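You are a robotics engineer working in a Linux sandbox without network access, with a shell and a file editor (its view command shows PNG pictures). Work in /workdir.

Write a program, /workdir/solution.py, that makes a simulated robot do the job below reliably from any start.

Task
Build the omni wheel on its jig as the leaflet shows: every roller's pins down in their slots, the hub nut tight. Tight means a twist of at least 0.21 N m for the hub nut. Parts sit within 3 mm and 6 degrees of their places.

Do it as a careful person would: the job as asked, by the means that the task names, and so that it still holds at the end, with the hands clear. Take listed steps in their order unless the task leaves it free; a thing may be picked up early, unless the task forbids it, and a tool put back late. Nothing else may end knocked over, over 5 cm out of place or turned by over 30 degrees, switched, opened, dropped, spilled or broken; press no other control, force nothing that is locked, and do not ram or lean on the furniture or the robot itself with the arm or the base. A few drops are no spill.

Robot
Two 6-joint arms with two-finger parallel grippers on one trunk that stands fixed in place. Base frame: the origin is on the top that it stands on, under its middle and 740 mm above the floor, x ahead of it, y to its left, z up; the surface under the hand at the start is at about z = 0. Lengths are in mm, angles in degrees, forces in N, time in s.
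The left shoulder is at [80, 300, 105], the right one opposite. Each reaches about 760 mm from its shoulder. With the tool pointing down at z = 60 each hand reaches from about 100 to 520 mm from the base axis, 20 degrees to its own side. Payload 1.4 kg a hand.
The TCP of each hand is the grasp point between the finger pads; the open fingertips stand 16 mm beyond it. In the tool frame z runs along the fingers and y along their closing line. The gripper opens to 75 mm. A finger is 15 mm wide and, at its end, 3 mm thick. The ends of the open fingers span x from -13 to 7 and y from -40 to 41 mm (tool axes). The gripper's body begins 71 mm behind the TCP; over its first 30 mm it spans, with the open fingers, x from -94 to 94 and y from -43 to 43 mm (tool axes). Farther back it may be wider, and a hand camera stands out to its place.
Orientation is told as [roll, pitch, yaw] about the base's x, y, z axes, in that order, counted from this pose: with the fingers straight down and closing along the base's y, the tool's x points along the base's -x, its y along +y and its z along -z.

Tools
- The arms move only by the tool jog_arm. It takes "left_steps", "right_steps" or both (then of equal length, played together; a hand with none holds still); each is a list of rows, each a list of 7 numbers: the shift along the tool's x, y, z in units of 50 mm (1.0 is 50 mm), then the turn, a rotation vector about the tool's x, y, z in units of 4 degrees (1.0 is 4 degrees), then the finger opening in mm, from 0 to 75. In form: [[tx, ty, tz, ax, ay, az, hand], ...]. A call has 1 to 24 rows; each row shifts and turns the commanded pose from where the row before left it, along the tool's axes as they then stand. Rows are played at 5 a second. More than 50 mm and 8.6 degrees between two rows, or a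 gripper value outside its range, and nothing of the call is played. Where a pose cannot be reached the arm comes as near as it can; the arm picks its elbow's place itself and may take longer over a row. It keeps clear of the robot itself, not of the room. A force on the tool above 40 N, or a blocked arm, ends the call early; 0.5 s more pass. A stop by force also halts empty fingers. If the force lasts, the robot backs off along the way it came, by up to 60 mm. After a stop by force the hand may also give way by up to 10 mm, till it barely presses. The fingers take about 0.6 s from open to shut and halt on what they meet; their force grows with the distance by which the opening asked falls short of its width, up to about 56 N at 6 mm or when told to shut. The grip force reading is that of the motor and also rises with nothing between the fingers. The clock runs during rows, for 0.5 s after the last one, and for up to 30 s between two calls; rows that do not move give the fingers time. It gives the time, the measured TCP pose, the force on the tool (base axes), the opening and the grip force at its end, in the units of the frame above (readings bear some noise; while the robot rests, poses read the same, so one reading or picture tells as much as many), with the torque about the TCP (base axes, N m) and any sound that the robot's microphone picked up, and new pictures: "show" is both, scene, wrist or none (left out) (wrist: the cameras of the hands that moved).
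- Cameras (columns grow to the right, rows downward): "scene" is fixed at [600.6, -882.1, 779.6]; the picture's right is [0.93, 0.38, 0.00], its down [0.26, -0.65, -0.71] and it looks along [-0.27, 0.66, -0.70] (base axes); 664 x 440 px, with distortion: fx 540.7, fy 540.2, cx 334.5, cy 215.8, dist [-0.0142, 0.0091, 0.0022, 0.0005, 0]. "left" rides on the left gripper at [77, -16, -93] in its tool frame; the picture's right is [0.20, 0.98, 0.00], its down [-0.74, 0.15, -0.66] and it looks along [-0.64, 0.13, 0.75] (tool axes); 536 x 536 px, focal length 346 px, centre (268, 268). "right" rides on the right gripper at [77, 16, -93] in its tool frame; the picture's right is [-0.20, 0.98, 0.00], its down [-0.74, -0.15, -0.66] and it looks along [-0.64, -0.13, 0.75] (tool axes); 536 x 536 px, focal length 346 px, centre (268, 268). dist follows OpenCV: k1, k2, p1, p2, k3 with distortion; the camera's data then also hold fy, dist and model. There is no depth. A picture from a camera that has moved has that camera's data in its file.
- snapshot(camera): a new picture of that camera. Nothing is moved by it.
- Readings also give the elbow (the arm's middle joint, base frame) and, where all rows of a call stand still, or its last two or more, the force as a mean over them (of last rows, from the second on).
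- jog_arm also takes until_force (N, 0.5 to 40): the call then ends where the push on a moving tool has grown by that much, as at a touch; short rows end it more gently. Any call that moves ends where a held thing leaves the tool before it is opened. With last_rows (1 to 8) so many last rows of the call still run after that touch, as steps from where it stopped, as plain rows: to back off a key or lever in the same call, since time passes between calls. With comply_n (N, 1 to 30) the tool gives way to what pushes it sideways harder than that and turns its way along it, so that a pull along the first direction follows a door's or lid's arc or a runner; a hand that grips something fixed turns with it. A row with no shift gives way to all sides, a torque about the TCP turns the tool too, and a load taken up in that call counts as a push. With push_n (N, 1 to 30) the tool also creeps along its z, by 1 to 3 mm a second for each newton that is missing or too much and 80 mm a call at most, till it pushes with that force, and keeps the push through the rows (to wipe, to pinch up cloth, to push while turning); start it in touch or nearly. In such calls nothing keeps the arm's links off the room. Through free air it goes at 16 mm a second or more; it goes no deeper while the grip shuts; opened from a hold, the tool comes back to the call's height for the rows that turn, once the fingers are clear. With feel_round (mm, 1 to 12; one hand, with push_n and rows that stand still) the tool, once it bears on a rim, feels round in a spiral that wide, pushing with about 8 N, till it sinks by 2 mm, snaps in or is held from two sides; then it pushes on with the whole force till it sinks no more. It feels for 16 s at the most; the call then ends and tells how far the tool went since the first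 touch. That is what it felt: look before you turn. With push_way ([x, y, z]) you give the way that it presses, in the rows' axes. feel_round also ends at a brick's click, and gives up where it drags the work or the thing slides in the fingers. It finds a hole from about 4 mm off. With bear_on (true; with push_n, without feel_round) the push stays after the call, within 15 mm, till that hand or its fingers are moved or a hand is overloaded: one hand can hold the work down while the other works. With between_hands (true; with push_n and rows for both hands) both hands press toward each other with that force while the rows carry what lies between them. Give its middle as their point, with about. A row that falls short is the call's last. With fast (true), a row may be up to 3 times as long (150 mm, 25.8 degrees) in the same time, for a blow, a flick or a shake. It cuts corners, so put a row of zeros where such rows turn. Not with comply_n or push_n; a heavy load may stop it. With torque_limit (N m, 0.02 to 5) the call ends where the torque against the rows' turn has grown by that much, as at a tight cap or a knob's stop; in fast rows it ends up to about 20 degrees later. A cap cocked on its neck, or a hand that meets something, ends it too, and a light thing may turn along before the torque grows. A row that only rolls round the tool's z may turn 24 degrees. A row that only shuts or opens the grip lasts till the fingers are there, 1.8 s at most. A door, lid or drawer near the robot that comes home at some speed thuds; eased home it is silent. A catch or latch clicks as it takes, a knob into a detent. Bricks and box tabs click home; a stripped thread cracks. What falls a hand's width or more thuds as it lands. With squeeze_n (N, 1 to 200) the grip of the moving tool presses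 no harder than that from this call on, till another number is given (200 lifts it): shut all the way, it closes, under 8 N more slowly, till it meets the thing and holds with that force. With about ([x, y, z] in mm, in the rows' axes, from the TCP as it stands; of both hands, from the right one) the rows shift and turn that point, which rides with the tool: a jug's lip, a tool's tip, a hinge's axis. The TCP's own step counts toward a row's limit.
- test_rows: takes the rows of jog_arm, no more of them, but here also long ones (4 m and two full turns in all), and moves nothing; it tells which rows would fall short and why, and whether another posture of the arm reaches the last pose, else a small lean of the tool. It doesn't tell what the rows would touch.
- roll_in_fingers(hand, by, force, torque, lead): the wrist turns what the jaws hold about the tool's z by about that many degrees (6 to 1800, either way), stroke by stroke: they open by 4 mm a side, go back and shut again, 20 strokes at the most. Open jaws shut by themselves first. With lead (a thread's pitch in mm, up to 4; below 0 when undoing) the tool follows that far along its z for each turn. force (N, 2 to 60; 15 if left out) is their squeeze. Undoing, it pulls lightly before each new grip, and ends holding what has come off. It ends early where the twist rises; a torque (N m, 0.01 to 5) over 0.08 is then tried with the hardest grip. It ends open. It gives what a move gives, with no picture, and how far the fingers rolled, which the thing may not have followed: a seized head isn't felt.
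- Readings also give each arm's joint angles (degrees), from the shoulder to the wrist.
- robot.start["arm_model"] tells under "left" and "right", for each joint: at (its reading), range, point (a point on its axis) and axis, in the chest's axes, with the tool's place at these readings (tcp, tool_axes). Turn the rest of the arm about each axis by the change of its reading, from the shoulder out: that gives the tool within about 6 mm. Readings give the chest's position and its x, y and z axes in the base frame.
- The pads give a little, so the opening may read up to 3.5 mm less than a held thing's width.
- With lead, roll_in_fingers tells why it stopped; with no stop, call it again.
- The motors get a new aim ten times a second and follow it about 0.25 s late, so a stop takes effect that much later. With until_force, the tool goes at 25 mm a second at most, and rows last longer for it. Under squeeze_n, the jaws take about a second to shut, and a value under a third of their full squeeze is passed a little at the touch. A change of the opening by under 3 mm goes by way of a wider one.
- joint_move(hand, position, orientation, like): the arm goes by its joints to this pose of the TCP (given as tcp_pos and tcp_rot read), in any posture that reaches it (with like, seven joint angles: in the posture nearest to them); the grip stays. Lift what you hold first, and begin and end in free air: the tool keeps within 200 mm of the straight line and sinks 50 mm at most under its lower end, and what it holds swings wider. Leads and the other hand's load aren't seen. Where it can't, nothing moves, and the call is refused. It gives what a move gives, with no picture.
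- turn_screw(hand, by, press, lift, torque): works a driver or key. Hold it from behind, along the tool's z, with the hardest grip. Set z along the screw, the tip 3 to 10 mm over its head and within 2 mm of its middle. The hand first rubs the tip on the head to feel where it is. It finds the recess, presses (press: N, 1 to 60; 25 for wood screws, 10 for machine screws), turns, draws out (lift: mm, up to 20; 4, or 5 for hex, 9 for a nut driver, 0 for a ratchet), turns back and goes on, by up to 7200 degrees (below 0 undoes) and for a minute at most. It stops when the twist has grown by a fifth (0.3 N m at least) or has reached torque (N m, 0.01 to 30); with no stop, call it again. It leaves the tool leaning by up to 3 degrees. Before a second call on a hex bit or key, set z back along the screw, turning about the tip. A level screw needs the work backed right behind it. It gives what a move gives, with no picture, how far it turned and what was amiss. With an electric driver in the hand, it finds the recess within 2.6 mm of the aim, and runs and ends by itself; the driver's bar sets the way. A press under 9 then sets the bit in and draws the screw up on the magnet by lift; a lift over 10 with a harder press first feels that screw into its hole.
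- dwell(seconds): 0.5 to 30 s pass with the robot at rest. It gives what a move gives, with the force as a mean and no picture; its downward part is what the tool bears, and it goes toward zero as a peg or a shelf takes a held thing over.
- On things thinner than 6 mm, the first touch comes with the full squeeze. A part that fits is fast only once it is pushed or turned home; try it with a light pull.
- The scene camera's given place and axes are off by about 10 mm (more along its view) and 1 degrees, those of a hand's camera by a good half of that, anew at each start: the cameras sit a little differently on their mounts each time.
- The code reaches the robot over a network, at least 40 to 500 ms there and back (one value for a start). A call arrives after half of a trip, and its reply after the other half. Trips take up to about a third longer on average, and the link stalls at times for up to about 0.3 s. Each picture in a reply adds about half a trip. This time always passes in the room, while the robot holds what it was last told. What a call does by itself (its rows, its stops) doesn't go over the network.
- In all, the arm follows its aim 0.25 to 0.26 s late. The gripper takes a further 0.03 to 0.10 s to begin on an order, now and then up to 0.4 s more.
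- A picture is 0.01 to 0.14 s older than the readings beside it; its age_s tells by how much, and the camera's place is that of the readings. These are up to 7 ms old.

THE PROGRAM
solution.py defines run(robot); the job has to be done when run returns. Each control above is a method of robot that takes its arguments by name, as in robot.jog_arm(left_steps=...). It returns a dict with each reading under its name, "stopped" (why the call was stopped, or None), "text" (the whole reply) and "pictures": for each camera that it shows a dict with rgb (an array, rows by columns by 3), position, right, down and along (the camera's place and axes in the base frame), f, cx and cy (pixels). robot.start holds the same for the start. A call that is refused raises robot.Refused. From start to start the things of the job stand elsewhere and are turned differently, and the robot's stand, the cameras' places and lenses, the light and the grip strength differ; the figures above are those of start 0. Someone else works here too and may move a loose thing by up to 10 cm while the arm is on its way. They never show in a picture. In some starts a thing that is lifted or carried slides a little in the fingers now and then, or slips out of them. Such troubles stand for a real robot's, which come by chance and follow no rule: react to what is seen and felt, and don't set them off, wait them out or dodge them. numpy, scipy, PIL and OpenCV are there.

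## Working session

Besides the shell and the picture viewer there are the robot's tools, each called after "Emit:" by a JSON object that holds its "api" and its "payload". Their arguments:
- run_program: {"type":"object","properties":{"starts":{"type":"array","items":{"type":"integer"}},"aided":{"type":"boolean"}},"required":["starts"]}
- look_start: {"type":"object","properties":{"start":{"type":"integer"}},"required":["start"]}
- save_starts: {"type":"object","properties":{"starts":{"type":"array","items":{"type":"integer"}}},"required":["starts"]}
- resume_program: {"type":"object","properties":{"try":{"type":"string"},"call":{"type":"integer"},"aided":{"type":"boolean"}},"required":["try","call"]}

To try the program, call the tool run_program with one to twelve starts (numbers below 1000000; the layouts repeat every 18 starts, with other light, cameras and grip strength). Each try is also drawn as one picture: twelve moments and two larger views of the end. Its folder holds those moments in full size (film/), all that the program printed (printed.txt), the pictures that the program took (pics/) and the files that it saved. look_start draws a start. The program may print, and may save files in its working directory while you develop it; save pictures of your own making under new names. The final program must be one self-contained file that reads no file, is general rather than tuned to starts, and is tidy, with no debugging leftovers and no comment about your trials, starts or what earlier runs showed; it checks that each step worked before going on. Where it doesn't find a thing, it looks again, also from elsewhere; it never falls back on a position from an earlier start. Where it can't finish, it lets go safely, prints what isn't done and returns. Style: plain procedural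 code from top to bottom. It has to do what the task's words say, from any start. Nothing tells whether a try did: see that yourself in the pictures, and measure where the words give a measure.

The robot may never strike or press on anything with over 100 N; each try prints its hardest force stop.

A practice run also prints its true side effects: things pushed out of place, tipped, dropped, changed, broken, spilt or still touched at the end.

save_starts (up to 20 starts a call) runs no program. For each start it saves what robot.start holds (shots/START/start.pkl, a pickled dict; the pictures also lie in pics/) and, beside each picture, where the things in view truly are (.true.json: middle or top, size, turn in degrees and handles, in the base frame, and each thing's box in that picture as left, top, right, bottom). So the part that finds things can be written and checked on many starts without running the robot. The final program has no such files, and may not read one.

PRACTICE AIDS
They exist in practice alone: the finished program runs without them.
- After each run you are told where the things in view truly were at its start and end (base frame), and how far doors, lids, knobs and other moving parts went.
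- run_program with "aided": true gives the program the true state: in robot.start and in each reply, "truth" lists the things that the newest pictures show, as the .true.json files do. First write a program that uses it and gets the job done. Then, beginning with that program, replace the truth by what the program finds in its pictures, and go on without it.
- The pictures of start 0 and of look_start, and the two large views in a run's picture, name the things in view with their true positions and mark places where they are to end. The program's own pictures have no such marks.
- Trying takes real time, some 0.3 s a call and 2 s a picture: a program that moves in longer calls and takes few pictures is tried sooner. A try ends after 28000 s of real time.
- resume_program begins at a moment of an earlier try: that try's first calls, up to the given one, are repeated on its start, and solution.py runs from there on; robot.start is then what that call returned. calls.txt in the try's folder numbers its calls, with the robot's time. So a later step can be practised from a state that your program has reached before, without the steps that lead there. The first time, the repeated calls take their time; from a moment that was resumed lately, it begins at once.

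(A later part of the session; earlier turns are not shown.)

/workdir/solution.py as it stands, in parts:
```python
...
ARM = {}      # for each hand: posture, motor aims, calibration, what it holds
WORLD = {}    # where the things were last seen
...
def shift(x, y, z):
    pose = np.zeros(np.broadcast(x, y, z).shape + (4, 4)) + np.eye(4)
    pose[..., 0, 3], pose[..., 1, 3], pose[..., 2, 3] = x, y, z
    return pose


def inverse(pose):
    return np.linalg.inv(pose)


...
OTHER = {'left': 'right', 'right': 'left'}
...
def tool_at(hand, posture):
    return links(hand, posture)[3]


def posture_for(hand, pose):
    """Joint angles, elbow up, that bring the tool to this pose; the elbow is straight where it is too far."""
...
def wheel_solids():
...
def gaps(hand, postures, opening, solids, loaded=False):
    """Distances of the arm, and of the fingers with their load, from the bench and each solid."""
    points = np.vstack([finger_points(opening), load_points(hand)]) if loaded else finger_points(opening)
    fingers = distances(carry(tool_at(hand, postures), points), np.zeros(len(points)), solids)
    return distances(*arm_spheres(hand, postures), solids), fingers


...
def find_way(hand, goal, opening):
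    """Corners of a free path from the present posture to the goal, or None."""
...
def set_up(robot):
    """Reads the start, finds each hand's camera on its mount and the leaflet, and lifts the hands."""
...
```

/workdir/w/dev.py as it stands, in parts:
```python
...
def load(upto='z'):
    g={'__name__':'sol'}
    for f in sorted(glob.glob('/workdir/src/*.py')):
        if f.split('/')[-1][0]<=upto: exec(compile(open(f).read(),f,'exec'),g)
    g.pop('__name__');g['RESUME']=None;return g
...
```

View /workdir/w/a.png

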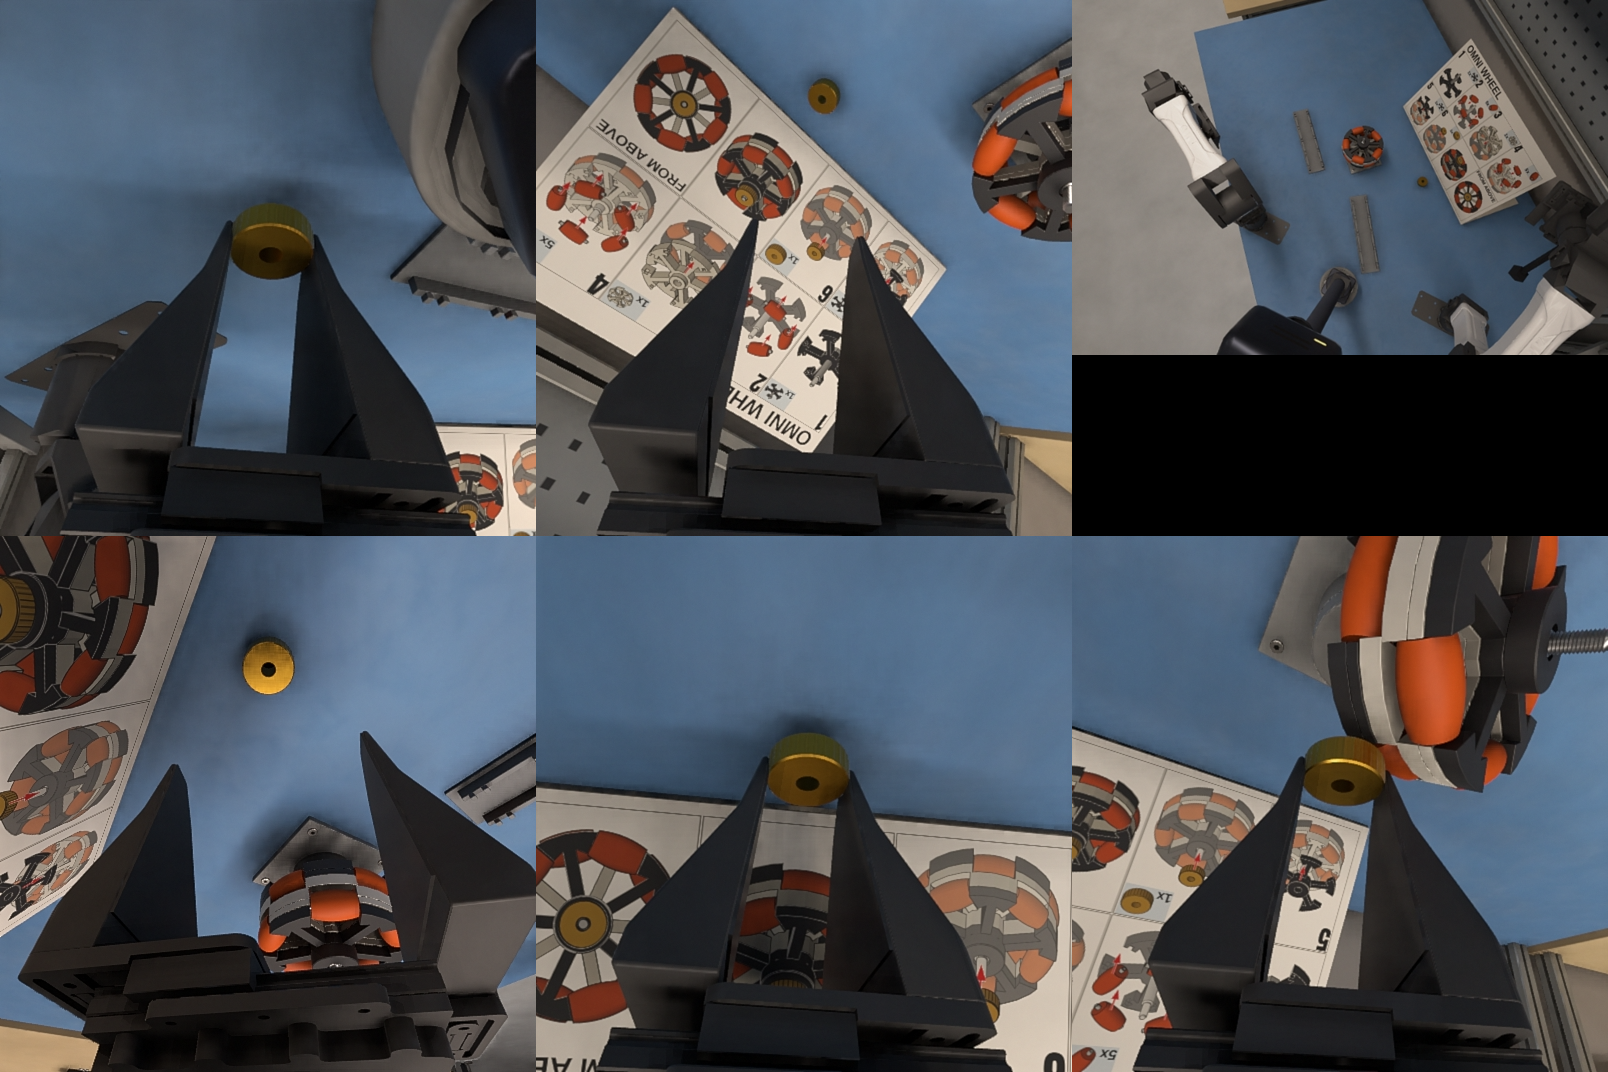

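```bash
cd /workdir; sed -n 30,48p src/b_space.py; sed -n 86,235p src/b_space.py; sed -n 40,175p src/d_move.py; sed -n 108,175p src/g_job.py
```

```text
    if kind == 'middle':
        return [post(pose, RIM, 0, MIDDLE_FACE), post(pose, 13, 0, 31.3)]
    return [post(pose, RIM, 0, 8.3), post(pose, 17.4, 0, COVER_TOP)]


def wheel_solids():
    wheel, stage = WORLD['wheel'], WORLD['stage']
    out = [post(wheel, 68, 0, 8), post(wheel, 27, 0, 41), post(wheel, 6, 0, SHAFT_STEP), post(wheel, 4, 0, SHAFT_TOP)]
    face = wheel @ shift(0, 0, HUB_FACE)
    if stage == 'hub':
        out += star_solids(face, -14, 0) + [post(face, 16, -14, 0)]
    else:
        out += [post(face, RIM + 1, -14, 8.5), post(face, 13, 0, 31.3)]
        out += star_solids(face @ turn(2, 36), 8.5, MIDDLE_FACE)
    if stage == 'cover':
        out += loose_solids('cover', face @ shift(0, 0, MIDDLE_FACE))
    return out + [roller_solid(wheel @ seat(layer, k)) for layer, k in WORLD['seated']]


    return out


def obstacles(hand):
    """All that this hand has to keep clear of."""
    return standing_solids() + arm_solids(OTHER[hand], posture_now(OTHER[hand]))


def arm_spheres(hand, posture):
    """Centres and radii of spheres that cover the arm and the gripper's body."""
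    rim = [(x, y, -76, 6) for x in (-90, -65, -40, -15, 5) for y in (-40, 0, 40)]
    side = 16 if hand == 'right' else -16
    local = ([(0, 0, z, 38) for z in (90, 130, 170, 210)],
             [(0, 0, 0, 50)] + [(-55, 0, z, 42) for z in (30, 80, 135, 190, 245)],
             [(0, 0, 60, 45), (-70, 0, 65, 42)],
             rim + [(-44, 0, -125, 42), (-80, 0, -100, 22), (-44, 28, -98, 20), (-44, -28, -98, 20),
                    (0, 0, -98, 20), (40, side / 2, -98, 12), (82, side, -99, 21)])
    centres = [carry(frame, np.array(part, float)[:, :3]) for frame, part in zip(links(hand, posture), local)]
    return np.concatenate(centres, -2), np.array([s[3] for part in local for s in part], float)


def finger_points(opening):
    """Points on the two fingers, in the tool's frame."""
    z, across, outer, side = grid([16, 11, 5, -3, -12, -25, -40, -56], [0, 0.3, 0.65, 1], [0, 1], [-1, 1])
    thick = np.interp(z, [-57, -12, 16], [26, 7.5, 2.7]) * (1 - 0.6 * across)
    far = -5.5 - 0.89 * np.maximum(14 - z, 0)
    return np.c_[7 + across * (far - 7), side * (opening / 2 + outer * thick), z]


def load_points(hand):
    """Points on what the hand holds, in the tool's frame."""
    held = ARM[hand]['held']
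    if held is None:
        return np.zeros((0, 3))
    if held['kind'] == 'roller':
        points = np.vstack([at_height(ring(10, 6), z) for z in (-20, 0, 20)])[:, ::-1]
    elif held['kind'] == 'nut':
        points = NUT_RIMS[::4]
    else:
        points = np.vstack([at_height(ring(r, n), 0) for r, n in ((RIM, 24), (40, 16), (20, 8))])
    return carry(held['pose'], points)


def distances(centres, radii, solids):
    """For each set of spheres its distance from the bench and from each solid, up to 60 mm."""
    out = np.full((len(centres), len(solids) + 1), 60.0)
    out[:, 0] = np.minimum((centres[..., 2] - radii).min(1), 60)
    low, high = (centres - radii[:, None]).min(1), (centres + radii[:, None]).max(1)
    for j, (pose, half, is_round, pad) in enumerate(solids):
        size = np.abs(pose[:3, :3]) @ half + pad + 30
        near = ((low < pose[:3, 3] + size) & (high > pose[:3, 3] - size)).all(1)
        if near.any():
            local = np.abs((centres[near] - pose[:3, 3]) @ pose[:3, :3])
            if is_round:
                local[..., 0], local[..., 1] = np.hypot(local[..., 0], local[..., 1]), 0
            beyond = local - half
            signed = np.linalg.norm(np.maximum(beyond, 0), axis=-1) + np.minimum(beyond.max(-1), 0)
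            out[near, j + 1] = np.minimum((signed - radii).min(1) - pad, 60)
    return out


def gaps(hand, postures, opening, solids, loaded=False):
    """Distances of the arm, and of the fingers with their load, from the bench and each solid."""
    points = np.vstack([finger_points(opening), load_points(hand)]) if loaded else finger_points(opening)
    fingers = distances(carry(tool_at(hand, postures), points), np.zeros(len(points)), solids)
    return distances(*arm_spheres(hand, postures), solids), fingers


def way_is_free(hand, corners, opening, solids, margin):
    """Whether a path keeps the margin; at its ends it may be as close as it has to be."""
    path = np.vstack([np.linspace(a, b, int(np.abs(b - a).max() / 2.5) + 2) for a, b in zip(corners, corners[1:])])
    room = slack(hand, path)
    if room.min() < min(room[0], room[-1], 2) - 1:
        return False
    gap = np.hstack(gaps(hand, path, opening, solids, loaded=True))
    gone = np.r_[0, np.cumsum(np.linalg.norm(np.diff(tool_at(hand, path)[:, :3, 3], axis=0), axis=1))][:, None]
    needed = np.minimum(gap[0] + np.clip(0.2 * gone - 3, -1.5, 99), gap[-1] + np.clip(0.2 * (gone[-1] - gone) - 3, -1.5, 99))
    margins = np.full(gap.shape[1], margin)
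    margins[[0, len(solids) + 1]] += 25     # loose things may lie on the bench unseen
    return (gap >= np.minimum(needed, margins)).all()


def raised(hand, posture, height):
    """The posture with the shoulder drawn back until the tool is this high."""
    ladder = posture - np.outer(np.arange(0, 50, 1.5), [0, 1, 0, 0, 0, 0])
    return ladder[np.argmax(np.minimum(tool_at(hand, ladder)[:, 2, 3], height))]


def effort(change):
    """How long a change of posture takes, in degrees of the joint that matters most."""
    return (np.abs(change) * [1, 1.3, 1, 1, 1, 0.6]).max(-1)


def search_way(hand, goal, opening, solids):
    """Corners of a free path that leads through postures strewn about, or None."""
    ends = [posture_now(hand), goal]
    strewn = np.random.uniform([-140, -55, 45, 20, -25, -100], [140, 35, 140, 85, 25, 100], (900, 6))
    near = [raised(hand, end, height) for end in ends for height in (110, 160, 220)]
    near += [posture_for(hand, tool_at(hand, end) @ shift(0, 0, -back)) for end in ends for back in (40, 80)]
    strewn = np.vstack([near, strewn, np.repeat(near, 12, 0) + np.random.normal(0, 12, (12 * len(near), 6))])
    strewn = strewn[slack(hand, strewn) > 3]
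    room = np.hstack(gaps(hand, strewn, opening, solids, loaded=True))
    nodes = np.vstack([ends, strewn[(room.min(1) > 20) & (room[:, [0, len(solids) + 1]].min(1) > 45)]])
    lengths, free = effort(nodes[:, None] - nodes), set()
    lengths = np.where(lengths < 70, lengths + lengths ** 2 / 100 + 5, 0)
    for _ in range(250):
        onward, way = dijkstra(lengths, indices=1, return_predecessors=True)[1], [0]
        while onward[way[-1]] >= 0:
            way.append(onward[way[-1]])
        for a, b in set(zip(way, way[1:])) - free:
            if not way_is_free(hand, nodes[[a, b]], opening, solids, 14):
                lengths[a, b] = lengths[b, a] = 0
            else:
                free.add((a, b))
        if set(zip(way, way[1:])) <= free:
            return list(nodes[way[1:]]) or None
    return None


def find_way(hand, goal, opening):
    """Corners of a free path from the present posture to the goal, or None."""
    start, solids = posture_now(hand), obstacles(hand)
    ways = [[start, goal]]
    for height in (110, 160, 200, 250):
        a, b = raised(hand, start, height), raised(hand, goal, height)
        ways += [[start, a, b, goal], [start, a, goal], [start, b, goal]]
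    a, b = raised(hand, start, 190), raised(hand, goal, 190)
    for shoulder, elbow, wrist in ((-20, 115, 70), (-35, 125, 75), (-20, 90, 60), (-10, 60, 60), (-45, 100, 70)):
        for roll in (goal[5], start[5], 0, 90, -90):
            folded = [np.array([q[0], shoulder, elbow, wrist, 0, roll]) for q in (start, goal)]
            ways += [[start, a, *folded, b, goal], [start, *folded, b, goal], [start, a, *folded, goal]]
    ways.sort(key=lambda way: effort(np.diff(way, axis=0)).sum())
    for margin in (24, 14):
        for way in ways:
            if way_is_free(hand, way, opening, solids, margin):
                return way[1:]
    return search_way(hand, goal, opening, solids)


        log('FREE JOINTS', ARM[hand]['aim'])  #DBG
        note(robot.joint_move(hand=hand, position=pose[:3, 3].tolist(), orientation=angles.tolist(), like=list(reply[hand + '_joint angles'])))
        ARM[hand]['aim'] = inside


def play(robot, hand, aims, opening=None, **options):
    """Plays motor aims, each in one row or as many as it needs. Tells whether all were played."""
    arm = ARM[hand]
    if opening is not None:
        arm['grip'] = float(opening)
    path = [arm['aim']]
    for aim in np.clip(aims, LIMITS[hand][0] + 0.3, LIMITS[hand][1] - 0.3):
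        probe = tool_at(hand, np.linspace(path[-1], aim, 7))
        steps = 6 * np.array([to_step(inverse(a) @ b) for a, b in zip(probe, probe[1:])])
        count = max(np.linalg.norm(steps[:, :3], axis=1).max() / 44, np.linalg.norm(steps[:, 3:], axis=1).max() / 7.8,
                    np.abs(aim - path[-1]).max() / 9)
        path += list(np.linspace(path[-1], aim, int(count) + 2)[1:])
    poses = tool_at(hand, np.array(path))
    rows = [(to_step(inverse(a) @ b) / [50, 50, 50, 4, 4, 4]).tolist() + [arm['grip']] for a, b in zip(poses, poses[1:])]
    for first in range(0, len(rows), 24):
        reply = robot.jog_arm(**{hand + '_steps': rows[first:first + 24]}, **options)
        note(reply)
        if reply['stopped'] or any('out of reach' in key for key in reply):
            log('STOP', reply['stopped'], [k for k in reply if 'reach' in k], ARM[hand]['opening'], ARM[hand]['force'])  #DBG
            take_aim(reply, hand)
            free_joints(robot, hand, reply)
            return False
    arm['aim'] = path[-1]
    return True


def glide(robot, hand, corners, opening=None, shake=None, touch=False, **options):
    """Goes through these postures, each joint aimed as far ahead as its friction holds it back.

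    Unless the move may end in touch, what it is off by corrects the aim, which wanders over many calls.
    """
    arm = ARM[hand]
    here, aims = arm['motors'], []
    if not corners:
        return False
    for goal in motors_for(hand, np.array(corners)):
        lead = FRICTION * np.clip((goal - here) / 0.06, -1, 1)
        aims += [here + 0.8 * lead] * (not aims) + [goal + lead]
        here = goal
    if shake is None:
        aims += [aims[-1], aims[-1], here]
    else:
        aims += [np.where(shake > 0, here + shake * k, aims[-1] if i < 2 else here) for i, k in enumerate(SHAKE)]
    before = arm['motors']  #DBG
    done = play(robot, hand, aims, opening, **options)
    if done and not touch:
        arm['aim'] = arm['aim'] + 0.2 * np.clip(arm['motors'] - here, -0.8, 0.8)
    MOVES.append((hand, before, motors_for(hand, corners[-2]) if len(corners) > 1 else before, here, arm['motors'], shake, touch))  #DBG
    return done or (not touch and effort(arm['motors'] - here) < 2.5)


def along(hand, poses):
    """Postures for these poses of the tool, as far as the arm gets."""
    postures = posture_for(hand, poses)
    return list(postures[np.logical_and.accumulate(slack(hand, postures) > 0.5)])


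def straight(hand, goal, step=12):
    """Postures along the straight line from the tool's pose to the goal."""
    start = tool_now(hand)
    way = to_step(inverse(start) @ goal)
    count = int(max(np.linalg.norm(way[:3]), 3 * np.linalg.norm(way[3:])) / step) + 1
    return along(hand, np.array([start @ from_step(way * (k + 1) / count) for k in range(count)]))


def move(robot, hand, goal, opening=None, **options):
    """Goes straight to a pose. Tells whether it got there."""
    postures = straight(hand, goal)
    return glide(robot, hand, postures, opening, **options) and np.allclose(tool_at(hand, postures[-1]), goal, atol=0.1)


def solve(hand, target, point, joints, tilt_weight=0.05):
    """The posture, differing in these joints only, that brings a frame on the tool to the target."""
    posture, weights = posture_now(hand), np.array([1, 1, 1, tilt_weight, tilt_weight, 0.6])
    start = posture.copy()
    for _ in range(3):
        trials = np.vstack([posture, posture + 0.05 * np.eye(6)[joints]])
        misses = np.array([to_step(pose) for pose in inverse(target) @ tool_at(hand, trials) @ point]) * weights
        if joints == WRIST:
            misses[:, 2] *= 0.05
        jacobian = (misses[1:] - misses[0]) / 0.05
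        posture[joints] -= np.linalg.solve(jacobian @ jacobian.T + 0.01 * np.eye(len(joints)),
                                           jacobian @ misses[0] + 0.01 * (posture - start)[joints])
    return posture


def set_grip(robot, hand, opening, rows=2, **options):
    return play(robot, hand, [ARM[hand]['aim']] * rows, opening, **options)


def travel(robot, hand, goal, opening=None, onward=None):
    """Goes to a posture by a free path. Tells whether it got there.

    The other arm makes room for that, and for the pose to which the tool will go on.
    """
    other, width = OTHER[hand], max(opening or 0, ARM[hand]['opening'])
    stays = np.array([goal] if onward is None else [goal, posture_for(hand, onward)])
    room = min(gap[:, 1:].min() for gap in gaps(hand, stays, width, arm_solids(other, posture_now(other)), loaded=True))
    way = find_way(hand, goal, width) if room > 35 else None
    for elsewhere in (False, True):
        if way is None:
            passed = [*np.linspace(posture_now(hand), goal, 4), *stays[1:]]
            park(robot, other, [part for posture in passed for part in arm_solids(hand, posture)], elsewhere)
            way = find_way(hand, goal, width)
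    log('travel', hand, goal.round(), 'no way' if way is None else len(way))  #DBG
    ARM[hand]['parked'] = False
    return way is not None and glide(robot, hand, way, opening)


def park(robot, hand, clear_of=(), elsewhere=False):
    """Folds an arm away, clear of these solids, where it hides least of the work from the fixed camera."""
    arm = ARM[hand]
    if arm['parked'] and not clear_of and not elsewhere:
        return
    now, work = posture_now(hand), WORLD['leaflet'] @ shift(0, -200, 0)
    swing, roll, high = grid(np.arange(-70, 141, 10) * np.sign(BASE[hand][1]), (-80, 0, 80), (0, 1))
    postures = np.c_[swing, [-18, 110, 78, 0] + np.outer(high, [-10, -20, -10, 0]), roll]
    centres, radii = arm_spheres(hand, postures)
    spots = carry(work, at_height(np.stack(grid(np.arange(-400, 401, 80), np.arange(-240, 161, 80)), 1), 10))
    rays = unit(spots - WORLD['camera'])
    misses = np.linalg.norm(np.cross((centres - WORLD['camera'])[:, :, None], rays), axis=-1)
    hides = (misses < radii[:, None] + 25).any(1).sum(1)
    room, planned = (np.hstack(gaps(hand, postures, 75, solids, loaded=True)).min(1) for solids in (obstacles(hand), clear_of))
    walled = np.hstack(gaps(hand, postures, 75, room_solids())).min(1) < 0
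    passed = (swing - now[0]) * (swing[:, None] - swing) > 0
    crowding = np.maximum(420 - apart(tool_at(hand, postures), work), 0) / 12
    cost = hides + crowding + 3 * high + np.abs(postures - now).sum(1) / 60 + 2 * np.maximum(45 - np.minimum(room, planned), 0)
    cost += 2 * (passed & walled).sum(1) + 100 * elsewhere * (np.abs(swing - now[0]) < 35)
    for k in [k for k in np.argsort(cost) if room[k] > 12][:8]:
        way = find_way(hand, postures[k], arm['opening'])
        log('park', hand, postures[k], way is not None)  #DBG
    move(robot, hand, tool_now(hand) @ shift(0, 0, -28))
    return False


def take(robot, hand, thing, hold):
    """Picks a thing up. Tells whether the hand now holds it."""
    kind, arm = thing['kind'], ARM[hand]
    held = holds(thing)[0][hold]
    tools, cost = (a[hold] for a in take_costs(hand, thing))
    if not np.isfinite(cost.min()):
        return False
    spare, back, over = (8, 20, 0) if kind == 'roller' else (16, 0, 8)
    goal = approach(robot, hand, thing, tools[cost.argmin()], WIDTH[kind] + spare, back, over)
    if goal is None or not close_in(robot, hand, goal):
        return False
    set_grip(robot, hand, 0, squeeze_n=SQUEEZE[kind])
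    WORLD['loose'] = [t for t in WORLD['loose'] if t is not thing]
    arm['held'], goal = {'kind': kind, 'pose': held}, tool_now(hand)
    if holding(hand):
        move(robot, hand, shift(0, 0, put_rise(kind, thing['pose'])) @ goal)
    if holding(hand) and see_held(look(robot, hand)):
        log('held', arm['opening'], to_step(inverse(held) @ arm['held']['pose']))  #DBG
        arm['held']['from'] = goal @ arm['held']['pose']
        return True
    log('take: not held', arm['opening'])  #DBG
    shun(hand, goal)
    if holding(hand):
        move(robot, hand, goal, touch=True)
    let_go(robot, hand)
    return False


def draw_nearer(robot, thing):
    """Slides a thing that is too far to take towards an arm. Seen from afar, it may seem farther than it is."""
    check_leaflet(robot, thing['pose'])
    plan = plan_pull(thing, 0) or plan_pull(thing, 12) or plan_pull(thing, 24)
    if plan is None:
        return thing.update(sure=False, failed=0)
    hand, tool, pull = plan
    prepare(robot, hand)
    goal = approach(robot, hand, thing, tool, 1, 20, PULL_RISE)
    if goal is None:
        return
    move(robot, hand, shift(0, 0, PULL_RISE) @ goal)
    goal = shift(0, 0, -3) @ goal
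    move(robot, hand, goal, touch=True)
    look(robot, hand); log('hooked', to_step(inverse(goal) @ tool_now(hand)), posture_now(hand), ARM[hand]['force'])  #DBG
    glide(robot, hand, along(hand, shift(*np.outer(pull[:3, 3], np.linspace(0.1, 1, 16))) @ goal), touch=True)
    look(robot, hand)  #DBG
    log('pulled', pull[:3, 3], to_step(inverse(pull @ goal) @ tool_now(hand)), ARM[hand]['opening'], ARM[hand]['force'])  #DBG
    move(robot, hand, shift(0, 0, 30) @ tool_now(hand))
    thing.update(pose=pull @ thing['pose'], sure=False, failed=0)


def carry_over(robot, hand, place):
    """Carries the load to above a place. Gives the turn with which it will go there, or None."""
    held = ARM[hand]['held']
    tools, cost = (a[0] for a in put_costs(hand, held['kind'], place, held['pose'][None]))
    for k in np.argsort(cost)[:3]:
        above = shift(0, 0, put_rise(held['kind'], place)) @ tools[k]
        if np.isfinite(cost[k]) and holding(hand) and travel(robot, hand, posture_for(hand, above), onward=tools[k]) and holding(hand):
            return spins(held['kind'])[0][k]
        if holding(hand):
            shun(hand, tools[k] if np.isfinite(cost[k]) else held['from'] @ inverse(held['pose']))
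    return None


def set_down(robot, hand, places):
```

```bash
cd /workdir; sed -n 1,200p src/a_base.py | cut -c1-170; sed -n 1,30p src/d_move.py; sed -n 510,530p src/g_job.py; ls shots | head -30; sed -n 1,40p w/dev.py
```

```text
"""Builds the omni wheel: five rollers, middle plate, five rollers, cover plate, hub nut.

Lengths are in mm and angles in degrees. A pose is a 4x4 matrix, a posture six joint angles.
"""
import cv2
import numpy as np
from scipy.optimize import least_squares, linear_sum_assignment
from scipy.sparse.csgraph import dijkstra
from scipy.spatial.transform import Rotation

ARM = {}      # for each hand: posture, motor aims, calibration, what it holds
WORLD = {}    # where the things were last seen


# ---------------------------------------------------------------- poses

def turn(axis, degrees):
    """Rotation about x, y or z (0, 1, 2)."""
    angle = np.radians(degrees)
    pose = np.zeros(np.shape(angle) + (4, 4)) + np.eye(4)
    i, j = (axis + 1) % 3, (axis + 2) % 3
    pose[..., i, i] = pose[..., j, j] = np.cos(angle)
    pose[..., j, i] = np.sin(angle)
    pose[..., i, j] = -np.sin(angle)
    return pose


def shift(x, y, z):
    pose = np.zeros(np.broadcast(x, y, z).shape + (4, 4)) + np.eye(4)
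    pose[..., 0, 3], pose[..., 1, 3], pose[..., 2, 3] = x, y, z
    return pose


def inverse(pose):
    return np.linalg.inv(pose)


def carry(pose, points):
    """The points of a frame, seen from outside of it."""
    return points @ np.swapaxes(pose[..., :3, :3], -1, -2) + pose[..., None, :3, 3]


def to_step(pose):
    """A pose as shift and rotation vector."""
    return np.r_[pose[:3, 3], Rotation.from_matrix(pose[:3, :3]).as_rotvec(degrees=True)]


def from_step(step):
    pose = shift(*step[:3])
    pose[:3, :3] = Rotation.from_rotvec(step[3:], degrees=True).as_matrix()
    return pose


def heading(pose):
    return np.degrees(np.arctan2(pose[1, 0], pose[0, 0]))


def level(pose, z):
    """The pose laid flat at this height."""
    return shift(pose[0, 3], pose[1, 3], z) @ turn(2, heading(pose))


def lean(pose):
    return np.degrees(np.arccos(np.clip(pose[..., 2, 2], -1, 1)))


def apart(a, b):
    """Level distance between two poses."""
    return np.linalg.norm((a - b)[..., :2, 3], axis=-1)


def grid(*values):
    """All combinations of the values, as flat arrays."""
    return [a.ravel().astype(float) for a in np.meshgrid(*values, indexing='ij')]


def unit(vectors):
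    return vectors / np.maximum(np.linalg.norm(vectors, axis=-1, keepdims=True), 1e-9)


def ring(radius, count):
    angle = np.arange(count) * 2 * np.pi / count
    return radius * np.c_[np.cos(angle), np.sin(angle)]


def at_height(points, z):
    return np.c_[points, np.full(len(points), float(z))]


# ---------------------------------------------------------------- the parts

ROLLER_CIRCLE = 48.8      # from the shaft to a roller's axis
RIM = 58.6                # outer radius of the spoke plates
JIG_TOP = 41.0
HUB_FACE = 55.0           # top of the hub's spokes above the bench
MIDDLE_FACE = 22.9        # top of the middle plate's spokes above its underside
COVER_TOP = 19.6
SHAFT_STEP = 95.0         # where the plain shaft ends and the thread begins
SHAFT_TOP = 116.0
THREAD_START = 7.0        # the nut slides down the shaft to this height above the cover
NUT_RADIUS, NUT_HEIGHT = 15.0, 15.0
NUT_MIDDLE = 9.3          # of its knurled body, above the end of its collar
BARREL, BARREL_END, BARREL_HALF = 11.0, 8.65, 16.5
PIN_DEPTH = 4.0           # a seated roller's axis below the face with the slots
IN_HOLDER = 16.0          # a roller's axis above the bench in its holder

NAMES = {'roller': 'roller', 'middle': 'middle plate', 'cover': 'cover plate', 'nut': 'nut'}
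PLACES = {'hub': np.eye(4), 'middle': shift(0, 0, HUB_FACE) @ turn(2, 36),
          'cover': shift(0, 0, HUB_FACE + MIDDLE_FACE) @ turn(2, 36), 'nut': shift(0, 0, HUB_FACE + MIDDLE_FACE + COVER_TOP)}
NUT_RIMS = np.vstack([at_height(ring(radius, 36), z) for radius, z in ((7.8, 0), (NUT_RADIUS, 4), (NUT_RADIUS, NUT_HEIGHT))])


def star(slots):
    """Outline of five spokes with their heads. The gaps for the rollers lie at 0, 72, ... degrees."""
    spoke = turn(2, 36)[:2, :2]
    half = [spoke @ [15.5, -3.85], spoke @ [47.9, -3.85], [41, 17.3]]
    if slots:
        half += [[45.9, 17.3], [45.9, 22.9], [51.7, 22.9], [51.7, 17.3]]
    half = np.array(half + [RIM * turn(2, a)[:2, 0] for a in (17.2, 26.6)])
    mirror = spoke @ np.diag([1, -1]) @ spoke.T
    one = np.vstack([[16, 0], half, RIM * spoke[:, 0], half[::-1] @ mirror])
    return np.vstack([one @ turn(2, 72 * k)[:2, :2].T for k in range(5)])


# Each shape is a stack of prisms: outline, from z, to z, and the edges that show
# (b: bottom, t: top, u: upright corners, s: the sides of a round one, h: rim of a hole).
SHAPES = {
    'hub': [(star(False), 41.15, 49.5, 'b'), (star(True), 49.5, HUB_FACE, 'tu'),
            (ring(6, 24), HUB_FACE, SHAFT_STEP, 's'), (ring(4, 24), SHAFT_STEP, SHAFT_TOP, '')],
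    'middle': [(star(False) @ turn(2, 36)[:2, :2].T, 0, 8.5, 'btu'), (star(False), 8.5, 17.4, 'b'),
               (star(True), 17.4, MIDDLE_FACE, 'tu'), (ring(13, 48), MIDDLE_FACE, 31.3, 'ts'),
               (ring(6.28, 24), 31.3, 31.3, 'h')],
    'cover': [(star(False), 0, 8.3, 'btu'), (ring(17.4, 48), 8.3, COVER_TOP, 'ts'),
              (ring(6.27, 24), COVER_TOP, COVER_TOP, 'h')],
    'nut': [(ring(14.9, 48), 4.0, 14.2, 'bts'), (ring(14.1, 48), 14.2, NUT_HEIGHT, 't')],
    'collar': [(ring(7.8, 40), 0, 4.0, 'bt')],
}


# ---------------------------------------------------------------- the arms

HANDS = ('left', 'right')
OTHER = {'left': 'right', 'right': 'left'}
BASE = {'left': (60, 300), 'right': (60, -300)}
LIMITS = {'left': np.array([[-173, -88, 20, -88, -88, -118], [148, 118, 175, 88, 88, 118]]),
          'right': np.array([[-148, -88, 20, -88, -88, -118], [173, 118, 175, 88, 88, 118]])}
DOWN = turn(1, 180)       # fingers down, closing along y
READY = np.array([0, 25, 74, 81, 0, 0.0])     # about this posture the readings of the TCP's place are true
FINGERTIP = 16.0


def links(hand, posture):
    """Frames of the upper arm, the forearm, the wrist and the tool."""
    q = np.moveaxis(np.asarray(posture, float), -1, 0)
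    upper = shift(*BASE[hand], 105) @ turn(2, q[0]) @ shift(20, 0, 0) @ turn(1, q[1])
    fore = upper @ shift(0, 0, 264) @ turn(1, q[2])
    wrist = fore @ shift(-60, 0, 245) @ turn(1, q[3])
    return upper, fore, wrist, wrist @ shift(0, 0, 74) @ turn(0, q[4]) @ turn(2, q[5]) @ shift(44, 0, 166.3)


def tool_at(hand, posture):
    return links(hand, posture)[3]


def posture_for(hand, pose):
    """Joint angles, elbow up, that bring the tool to this pose; the elbow is straight where it is too far."""
    centre = (pose @ np.array([-44, 0, -166.3, 1]))[..., :3] - [*BASE[hand], 105]
    swing = np.arctan2(centre[..., 1], centre[..., 0])
    rest = turn(2, -np.degrees(swing)) @ pose
    pitch = np.arctan2(rest[..., 0, 2], rest[..., 2, 2]) % (2 * np.pi)
    out = np.hypot(centre[..., 0], centre[..., 1]) - 20 - 74 * np.sin(pitch)
    up = centre[..., 2] - 74 * np.cos(pitch)
    fore = np.hypot(60, 245)
    bend = np.arccos(np.clip((out ** 2 + up ** 2 - 264 ** 2 - fore ** 2) / (2 * 264 * fore), -1, 1))
    shoulder = np.arctan2(out, up) - np.arctan2(fore * np.sin(bend), 264 + fore * np.cos(bend))
    elbow = bend + np.arctan2(60, 245)
    return np.degrees(np.stack([swing, shoulder, elbow, pitch - shoulder - elbow,
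                                -np.arcsin(np.clip(rest[..., 1, 2], -1, 1)),
                                np.arctan2(rest[..., 1, 0], rest[..., 1, 1])], -1))


def true_posture(hand, motors):
    """The posture that the arm is in when its motors read so."""
    return posture_for(hand, shift(*ARM[hand]['shift']) @ tool_at(hand, motors)) + ARM[hand]['offset']


def motors_for(hand, posture):
    return posture_for(hand, shift(*-ARM[hand]['shift']) @ tool_at(hand, posture - ARM[hand]['offset']))


def slack(hand, posture):
    """Degrees left till a joint's limit, or till the robot would refuse to come nearer to a shoulder, a foot or the mast."""
    motors = motors_for(hand, posture)
    to_limits = np.minimum(np.minimum(motors, posture) - LIMITS[hand][0], LIMITS[hand][1] - np.maximum(motors, posture))
    wrist, tool = links(hand, motors)[2:]
    points = np.concatenate([carry(tool, np.array([[82, 16 if hand == 'right' else -16, -99], [-44, 0, -166], [-80, 0, -90]])),
                             carry(wrist, np.array([[-70, 0, 65]]))], -2)
    mast = (13 - 0.34 * np.maximum(points[..., 2:] - 98, 0)) * [1, 0]
    keep_off = (BASE[hand], [84, 60, 0, 0]), (BASE[OTHER[hand]], [84, 100, 95, 84]), (mast, [42, 65, 45, 65])
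    room = np.min([np.linalg.norm(points[..., :2] - axis, axis=-1) - least for axis, least in keep_off], 0)
# ---------------------------------------------------------------- moving

FRICTION = np.array([0.3, 0.75, 0.55, 0.35, 0.3, 0.3])    # how far each joint trails its aim
SHAKE = (1, -0.85, 0.7, -0.55, 0.4, -0.25, 0.1, 0)
TREMOR = np.array([0, 0, 0, 0.7, 0.7, 0.8])               # a shake of the wrist that frees it from its friction
WRIST, SHOULDER_AND_WRIST = [3, 4, 5], [1, 3, 4, 5]


def read_pose(reply, hand):
    pose = shift(*reply[hand + '_tcp_pos'])
    pose[:3, :3] = Rotation.from_euler('xyz', reply[hand + '_tcp_rot'], degrees=True).as_matrix()
    return pose @ DOWN


def note(reply):
    """Takes over the readings of a reply."""
    for hand in HANDS:
        angles = np.delete(reply[hand + '_joint angles'], 2) - [0, 0, 0, 0, 90, 0]
        angles *= [-1, 1, 1, 1, -1, -1] if hand == 'left' else 1
        ARM[hand]['motors'] = angles + 0.3 * np.clip(posture_for(hand, read_pose(reply, hand)) - angles, -0.2, 0.2)
        ARM[hand]['opening'] = reply[hand + '_opening']
        ARM[hand]['force'], ARM[hand]['torque'] = np.array(reply[hand + '_wrist_force']), np.array(reply[hand + '_torque'])
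    WORLD['time'] = reply['time']  #DBG
    for k in reply:  #DBG
        if any(w in k for w in ('sound', 'heard', 'micro')): log('SOUND', k, reply[k])  #DBG
        if 'hardest' in k and _ST.get(k) != str(reply[k]): _ST[k] = str(reply[k]); log('PRESS', k, reply[k])  #DBG


def take_aim(reply, hand):
    """After a stop the robot's aim is the pose that it measured."""
# ---------------------------------------------------------------- the job

def set_up(robot):
    """Reads the start, finds each hand's camera on its mount and the leaflet, and lifts the hands."""
    start, scene = robot.start, robot.start['pictures']['scene']
    WORLD.update({'leaflet': None, 'wheel': None, 'seen by': None, 'stage': 'hub', 'seated': [], 'loose': [], 'cradles': [],
                  'edges': {}, 'gain': colour_gain(scene), 'scene_fix': np.eye(4), 'camera': np.array(scene['position'], float)})
    for hand in HANDS:
        ARM[hand] = {'offset': np.zeros(6), 'shift': np.zeros(3), 'grip': 75.0, 'held': None, 'parked': False, 'shunned': [], 'lead': LEAD}
    note(start)
    for hand in HANDS:
        picture, arm = start['pictures'][hand], ARM[hand]
        arm['gain'] = colour_gain(picture)
        arm['eye'], _ = find_eye(make_view(picture, arm['gain'], camera_pose(picture)), read_pose(start, hand), arm['opening'])
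        take_aim(start, hand)
    WORLD['leaflet'] = find_leaflet(scene_view(scene))
    for hand in HANDS:
        glide(robot, hand, [raised(hand, posture_now(hand), 175)])


def add_layer(robot, layer, plate):
0
1
10
1000
1001
1002
1003
1004
1005
1006
1007
1008
1009
1010
1011
1012
1013
1014
1015
1016
1017
1018
1019
1020
1021
1022
1023
1024
1025
1026
import glob,pickle,json,numpy as np,cv2,sys,time
np.set_printoptions(suppress=True,linewidth=170,precision=2)
def load(upto='z'):
    g={'__name__':'sol'}
    for f in sorted(glob.glob('/workdir/src/*.py')):
        if f.split('/')[-1][0]<=upto: exec(compile(open(f).read(),f,'exec'),g)
    g.pop('__name__');g['RESUME']=None;return g
def start(s): return pickle.load(open(f'/workdir/shots/{s}/start.pkl','rb'))
def truth(s):
    out={}
    for k in (s%18,s%18+18):
      for f in glob.glob(f'/workdir/shots/{k}/pics/*.true.json'):
        for t in json.load(open(f))['things']: out[(t['name'],round(t['centre'][0]/4),round(t['centre'][1]/4))]=t
    return list(out.values())
def mont(ims,cols,path='/workdir/w/a.png'):
    h=max(i.shape[0] for i in ims);w=max(i.shape[1] for i in ims);M=np.zeros(((len(ims)+cols-1)//cols*h,cols*w,3),np.uint8)
    for k,i in enumerate(ims): M[k//cols*h:k//cols*h+i.shape[0],k%cols*w:k%cols*w+i.shape[1]]=i
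    cv2.imwrite(path,M)
```

Emit:
{"api": "save_starts", "payload": {"starts": [295]}}

```text
shots/295: start.pkl, pics/000_scene.true.json, pics/000_right.true.json, pics/000_left.true.json
```

```bash
cd /workdir; cat > w/r295.py <<'E'
import sys;sys.path.insert(0,'w')
from dev import *
import solution as S
st=start(295)
class R:
    start=st
S.glide=lambda *a,**k:True
S.set_up(R)
S.WORLD['wheel']=S.shift(383,114,0);S.WORLD['stage']='cover';S.WORLD['seated']=[(l,k) for l in (0,1) for k in range(5)]
def tool(n):
    c=json.load(open(f'runs/048_start295/pics/{n}.json'))
    s=-1 if 'left' in n else 1
    C=np.array([[ -s*0.20,0.98,0],[-0.74,-s*0.15,-0.66],[-0.64,-s*0.13,0.75]]).T
    W=np.array([c['right'],c['down'],c['along']]).T
    Rm=W@np.linalg.inv(C);u,_,v=np.linalg.svd(Rm);Rm=u@v
    P=np.eye(4);P[:3,:3]=Rm;P[:3,3]=np.array(c['position'])-Rm@np.array([77,s*16,-93]);return P
ws=S.wheel_solids()
def show(hand,a,b,other):
    S.ARM[hand]['motors']=a;S.ARM[S.OTHER[hand]]['motors']=other
    way=S.find_way(hand,b,30)
    print(hand,'from',a,'to',b,'way',np.array(way))
    c=[a]+list(way)
    path=np.vstack([np.linspace(p,q,14) for p,q in zip(c,c[1:])])
    g1,g2=S.gaps(hand,path,30,ws,loaded=True)
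    for p,x,y in zip(path,g1,g2): print('  ',S.tool_at(hand,p)[:3,3].round(),x[1:].min().round(),y[1:].min().round())
parkR=np.array([-50,-18,110,78,0,0.]);parkL=np.array([70,-18,110,78,0,0.])
for n in ('409_left','423_left','425_left','434_left','436_left','438_left','440_left','379_left','370_left'): print(n,S.tool_at('left',S.posture_for('left',tool(n)))[:3,3],S.posture_for('left',tool(n)))
S.ARM['left']['held']={'kind':'nut','pose':S.inverse(tool('425_left'))@S.shift(396,-98,15)}
show('left',S.posture_for('left',tool('434_left')),S.posture_for('left',tool('436_left')),parkR)
S.ARM['left']['held']=None
show('left',parkL,S.posture_for('left',tool('423_left')),parkR)
E
python3 w/r295.py 2>&1 || PYTHONPATH=/workdir python3 w/r295.py
```

```text
409_left [363.8  128.74 193.89] [-30.02  14.43  71.69  78.24   0.05   5.01]
423_left [383.16 -81.31  76.83] [-50.37  55.01  34.08  75.97  -1.07   3.37]
425_left [391.85 -93.88  37.6 ] [-50.52  59.61  34.44  71.2   -1.14   3.11]
434_left [392.81 -90.91  40.59] [-50.45  63.96  25.22  77.63  -1.77   3.38]
436_left [384.43 112.67 141.79] [-30.52  22.42  72.91  73.26  -0.47   2.58]
438_left [382.88 111.61 148.72] [-30.57  22.68  70.95  75.13  -0.01   2.53]
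440_left [381.97 112.6  160.73] [-30.51  22.91  67.84  77.94  -0.01   2.57]
379_left [387.19 117.08 107.3 ] [-30.46  25.23  76.83  70.19   0.84  13.95]
370_left [386.45 115.33 148.98] [-30.82  27.28  64.3   81.31   0.66  13.94]
left from [-50.45  63.96  25.22  77.63  -1.77   3.38] to [-30.52  22.42  72.91  73.26  -0.47   2.58] way [[-50.45  54.96  25.22  77.63  -1.77   3.38]
 [-30.52  22.42  72.91  73.26  -0.47   2.58]
 [-30.52  22.42  72.91  73.26  -0.47   2.58]]
   [393. -91.  41.] 60.0 60.0
   [393. -91.  47.] 60.0 60.0
   [394. -92.  53.] 60.0 60.0
   [394. -92.  59.] 60.0 60.0
   [394. -93.  65.] 60.0 60.0
   [395. -93.  70.] 60.0 60.0
   [395. -94.  76.] 60.0 60.0
   [395. -94.  82.] 60.0 60.0
   [395. -94.  89.] 60.0 60.0
   [395. -94.  95.] 60.0 60.0
   [395. -94. 101.] 60.0 60.0
   [395. -94. 107.] 60.0 60.0
   [395. -94. 113.] 60.0 60.0
   [395. -94. 119.] 60.0 60.0
   [395. -94. 119.] 60.0 60.0
   [400. -79. 122.] 60.0 60.0
   [404. -63. 126.] 60.0 60.0
   [407. -48. 129.] 60.0 60.0
   [409. -32. 132.] 60.0 60.0
   [410. -15. 135.] 60.0 60.0
   [410.   1. 137.] 60.0 58.0
   [409.  17. 139.] 60.0 47.0
   [407.  33. 140.] 60.0 60.0
   [404.  50. 141.] 60.0 48.0
   [401.  66. 142.] 60.0 36.0
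   [396.  82. 142.] 60.0 23.0
   [391.  97. 142.] 60.0 10.0
   [384. 113. 142.] 60.0 3.0
   [384. 113. 142.] 60.0 3.0
   [384. 113. 142.] 60.0 3.0
   [384. 113. 142.] 60.0 3.0
   [384. 113. 142.] 60.0 3.0
   [384. 113. 142.] 60.0 3.0
   [384. 113. 142.] 60.0 3.0
   [384. 113. 142.] 60.0 3.0
   [384. 113. 142.] 60.0 3.0
   [384. 113. 142.] 60.0 3.0
   [384. 113. 142.] 60.0 3.0
   [384. 113. 142.] 60.0 3.0
   [384. 113. 142.] 60.0 3.0
   [384. 113. 142.] 60.0 3.0
   [384. 113. 142.] 60.0 3.0
left from [ 70. -18. 110.  78.   0.   0.] to [-50.37  55.01  34.08  75.97  -1.07   3.37] way [[-50.37  55.01  34.08  75.97  -1.07   3.37]]
   [123. 473. 163.] 60.0 60.0
   [162. 484. 171.] 60.0 60.0
   [207. 486. 176.] 60.0 60.0
   [255. 479. 179.] 60.0 60.0
   [304. 460. 179.] 60.0 60.0
   [351. 430. 177.] 60.0 60.0
   [394. 389. 172.] 60.0 60.0
   [429. 337. 165.] 60.0 60.0
   [455. 275. 155.] 60.0 60.0
   [470. 207. 144.] 60.0 60.0
   [470. 134. 130.] 60.0 32.0
   [456.  60. 114.] 55.0 32.0
   [427. -13.  96.] 60.0 60.0
   [383. -81.  77.] 60.0 60.0
```

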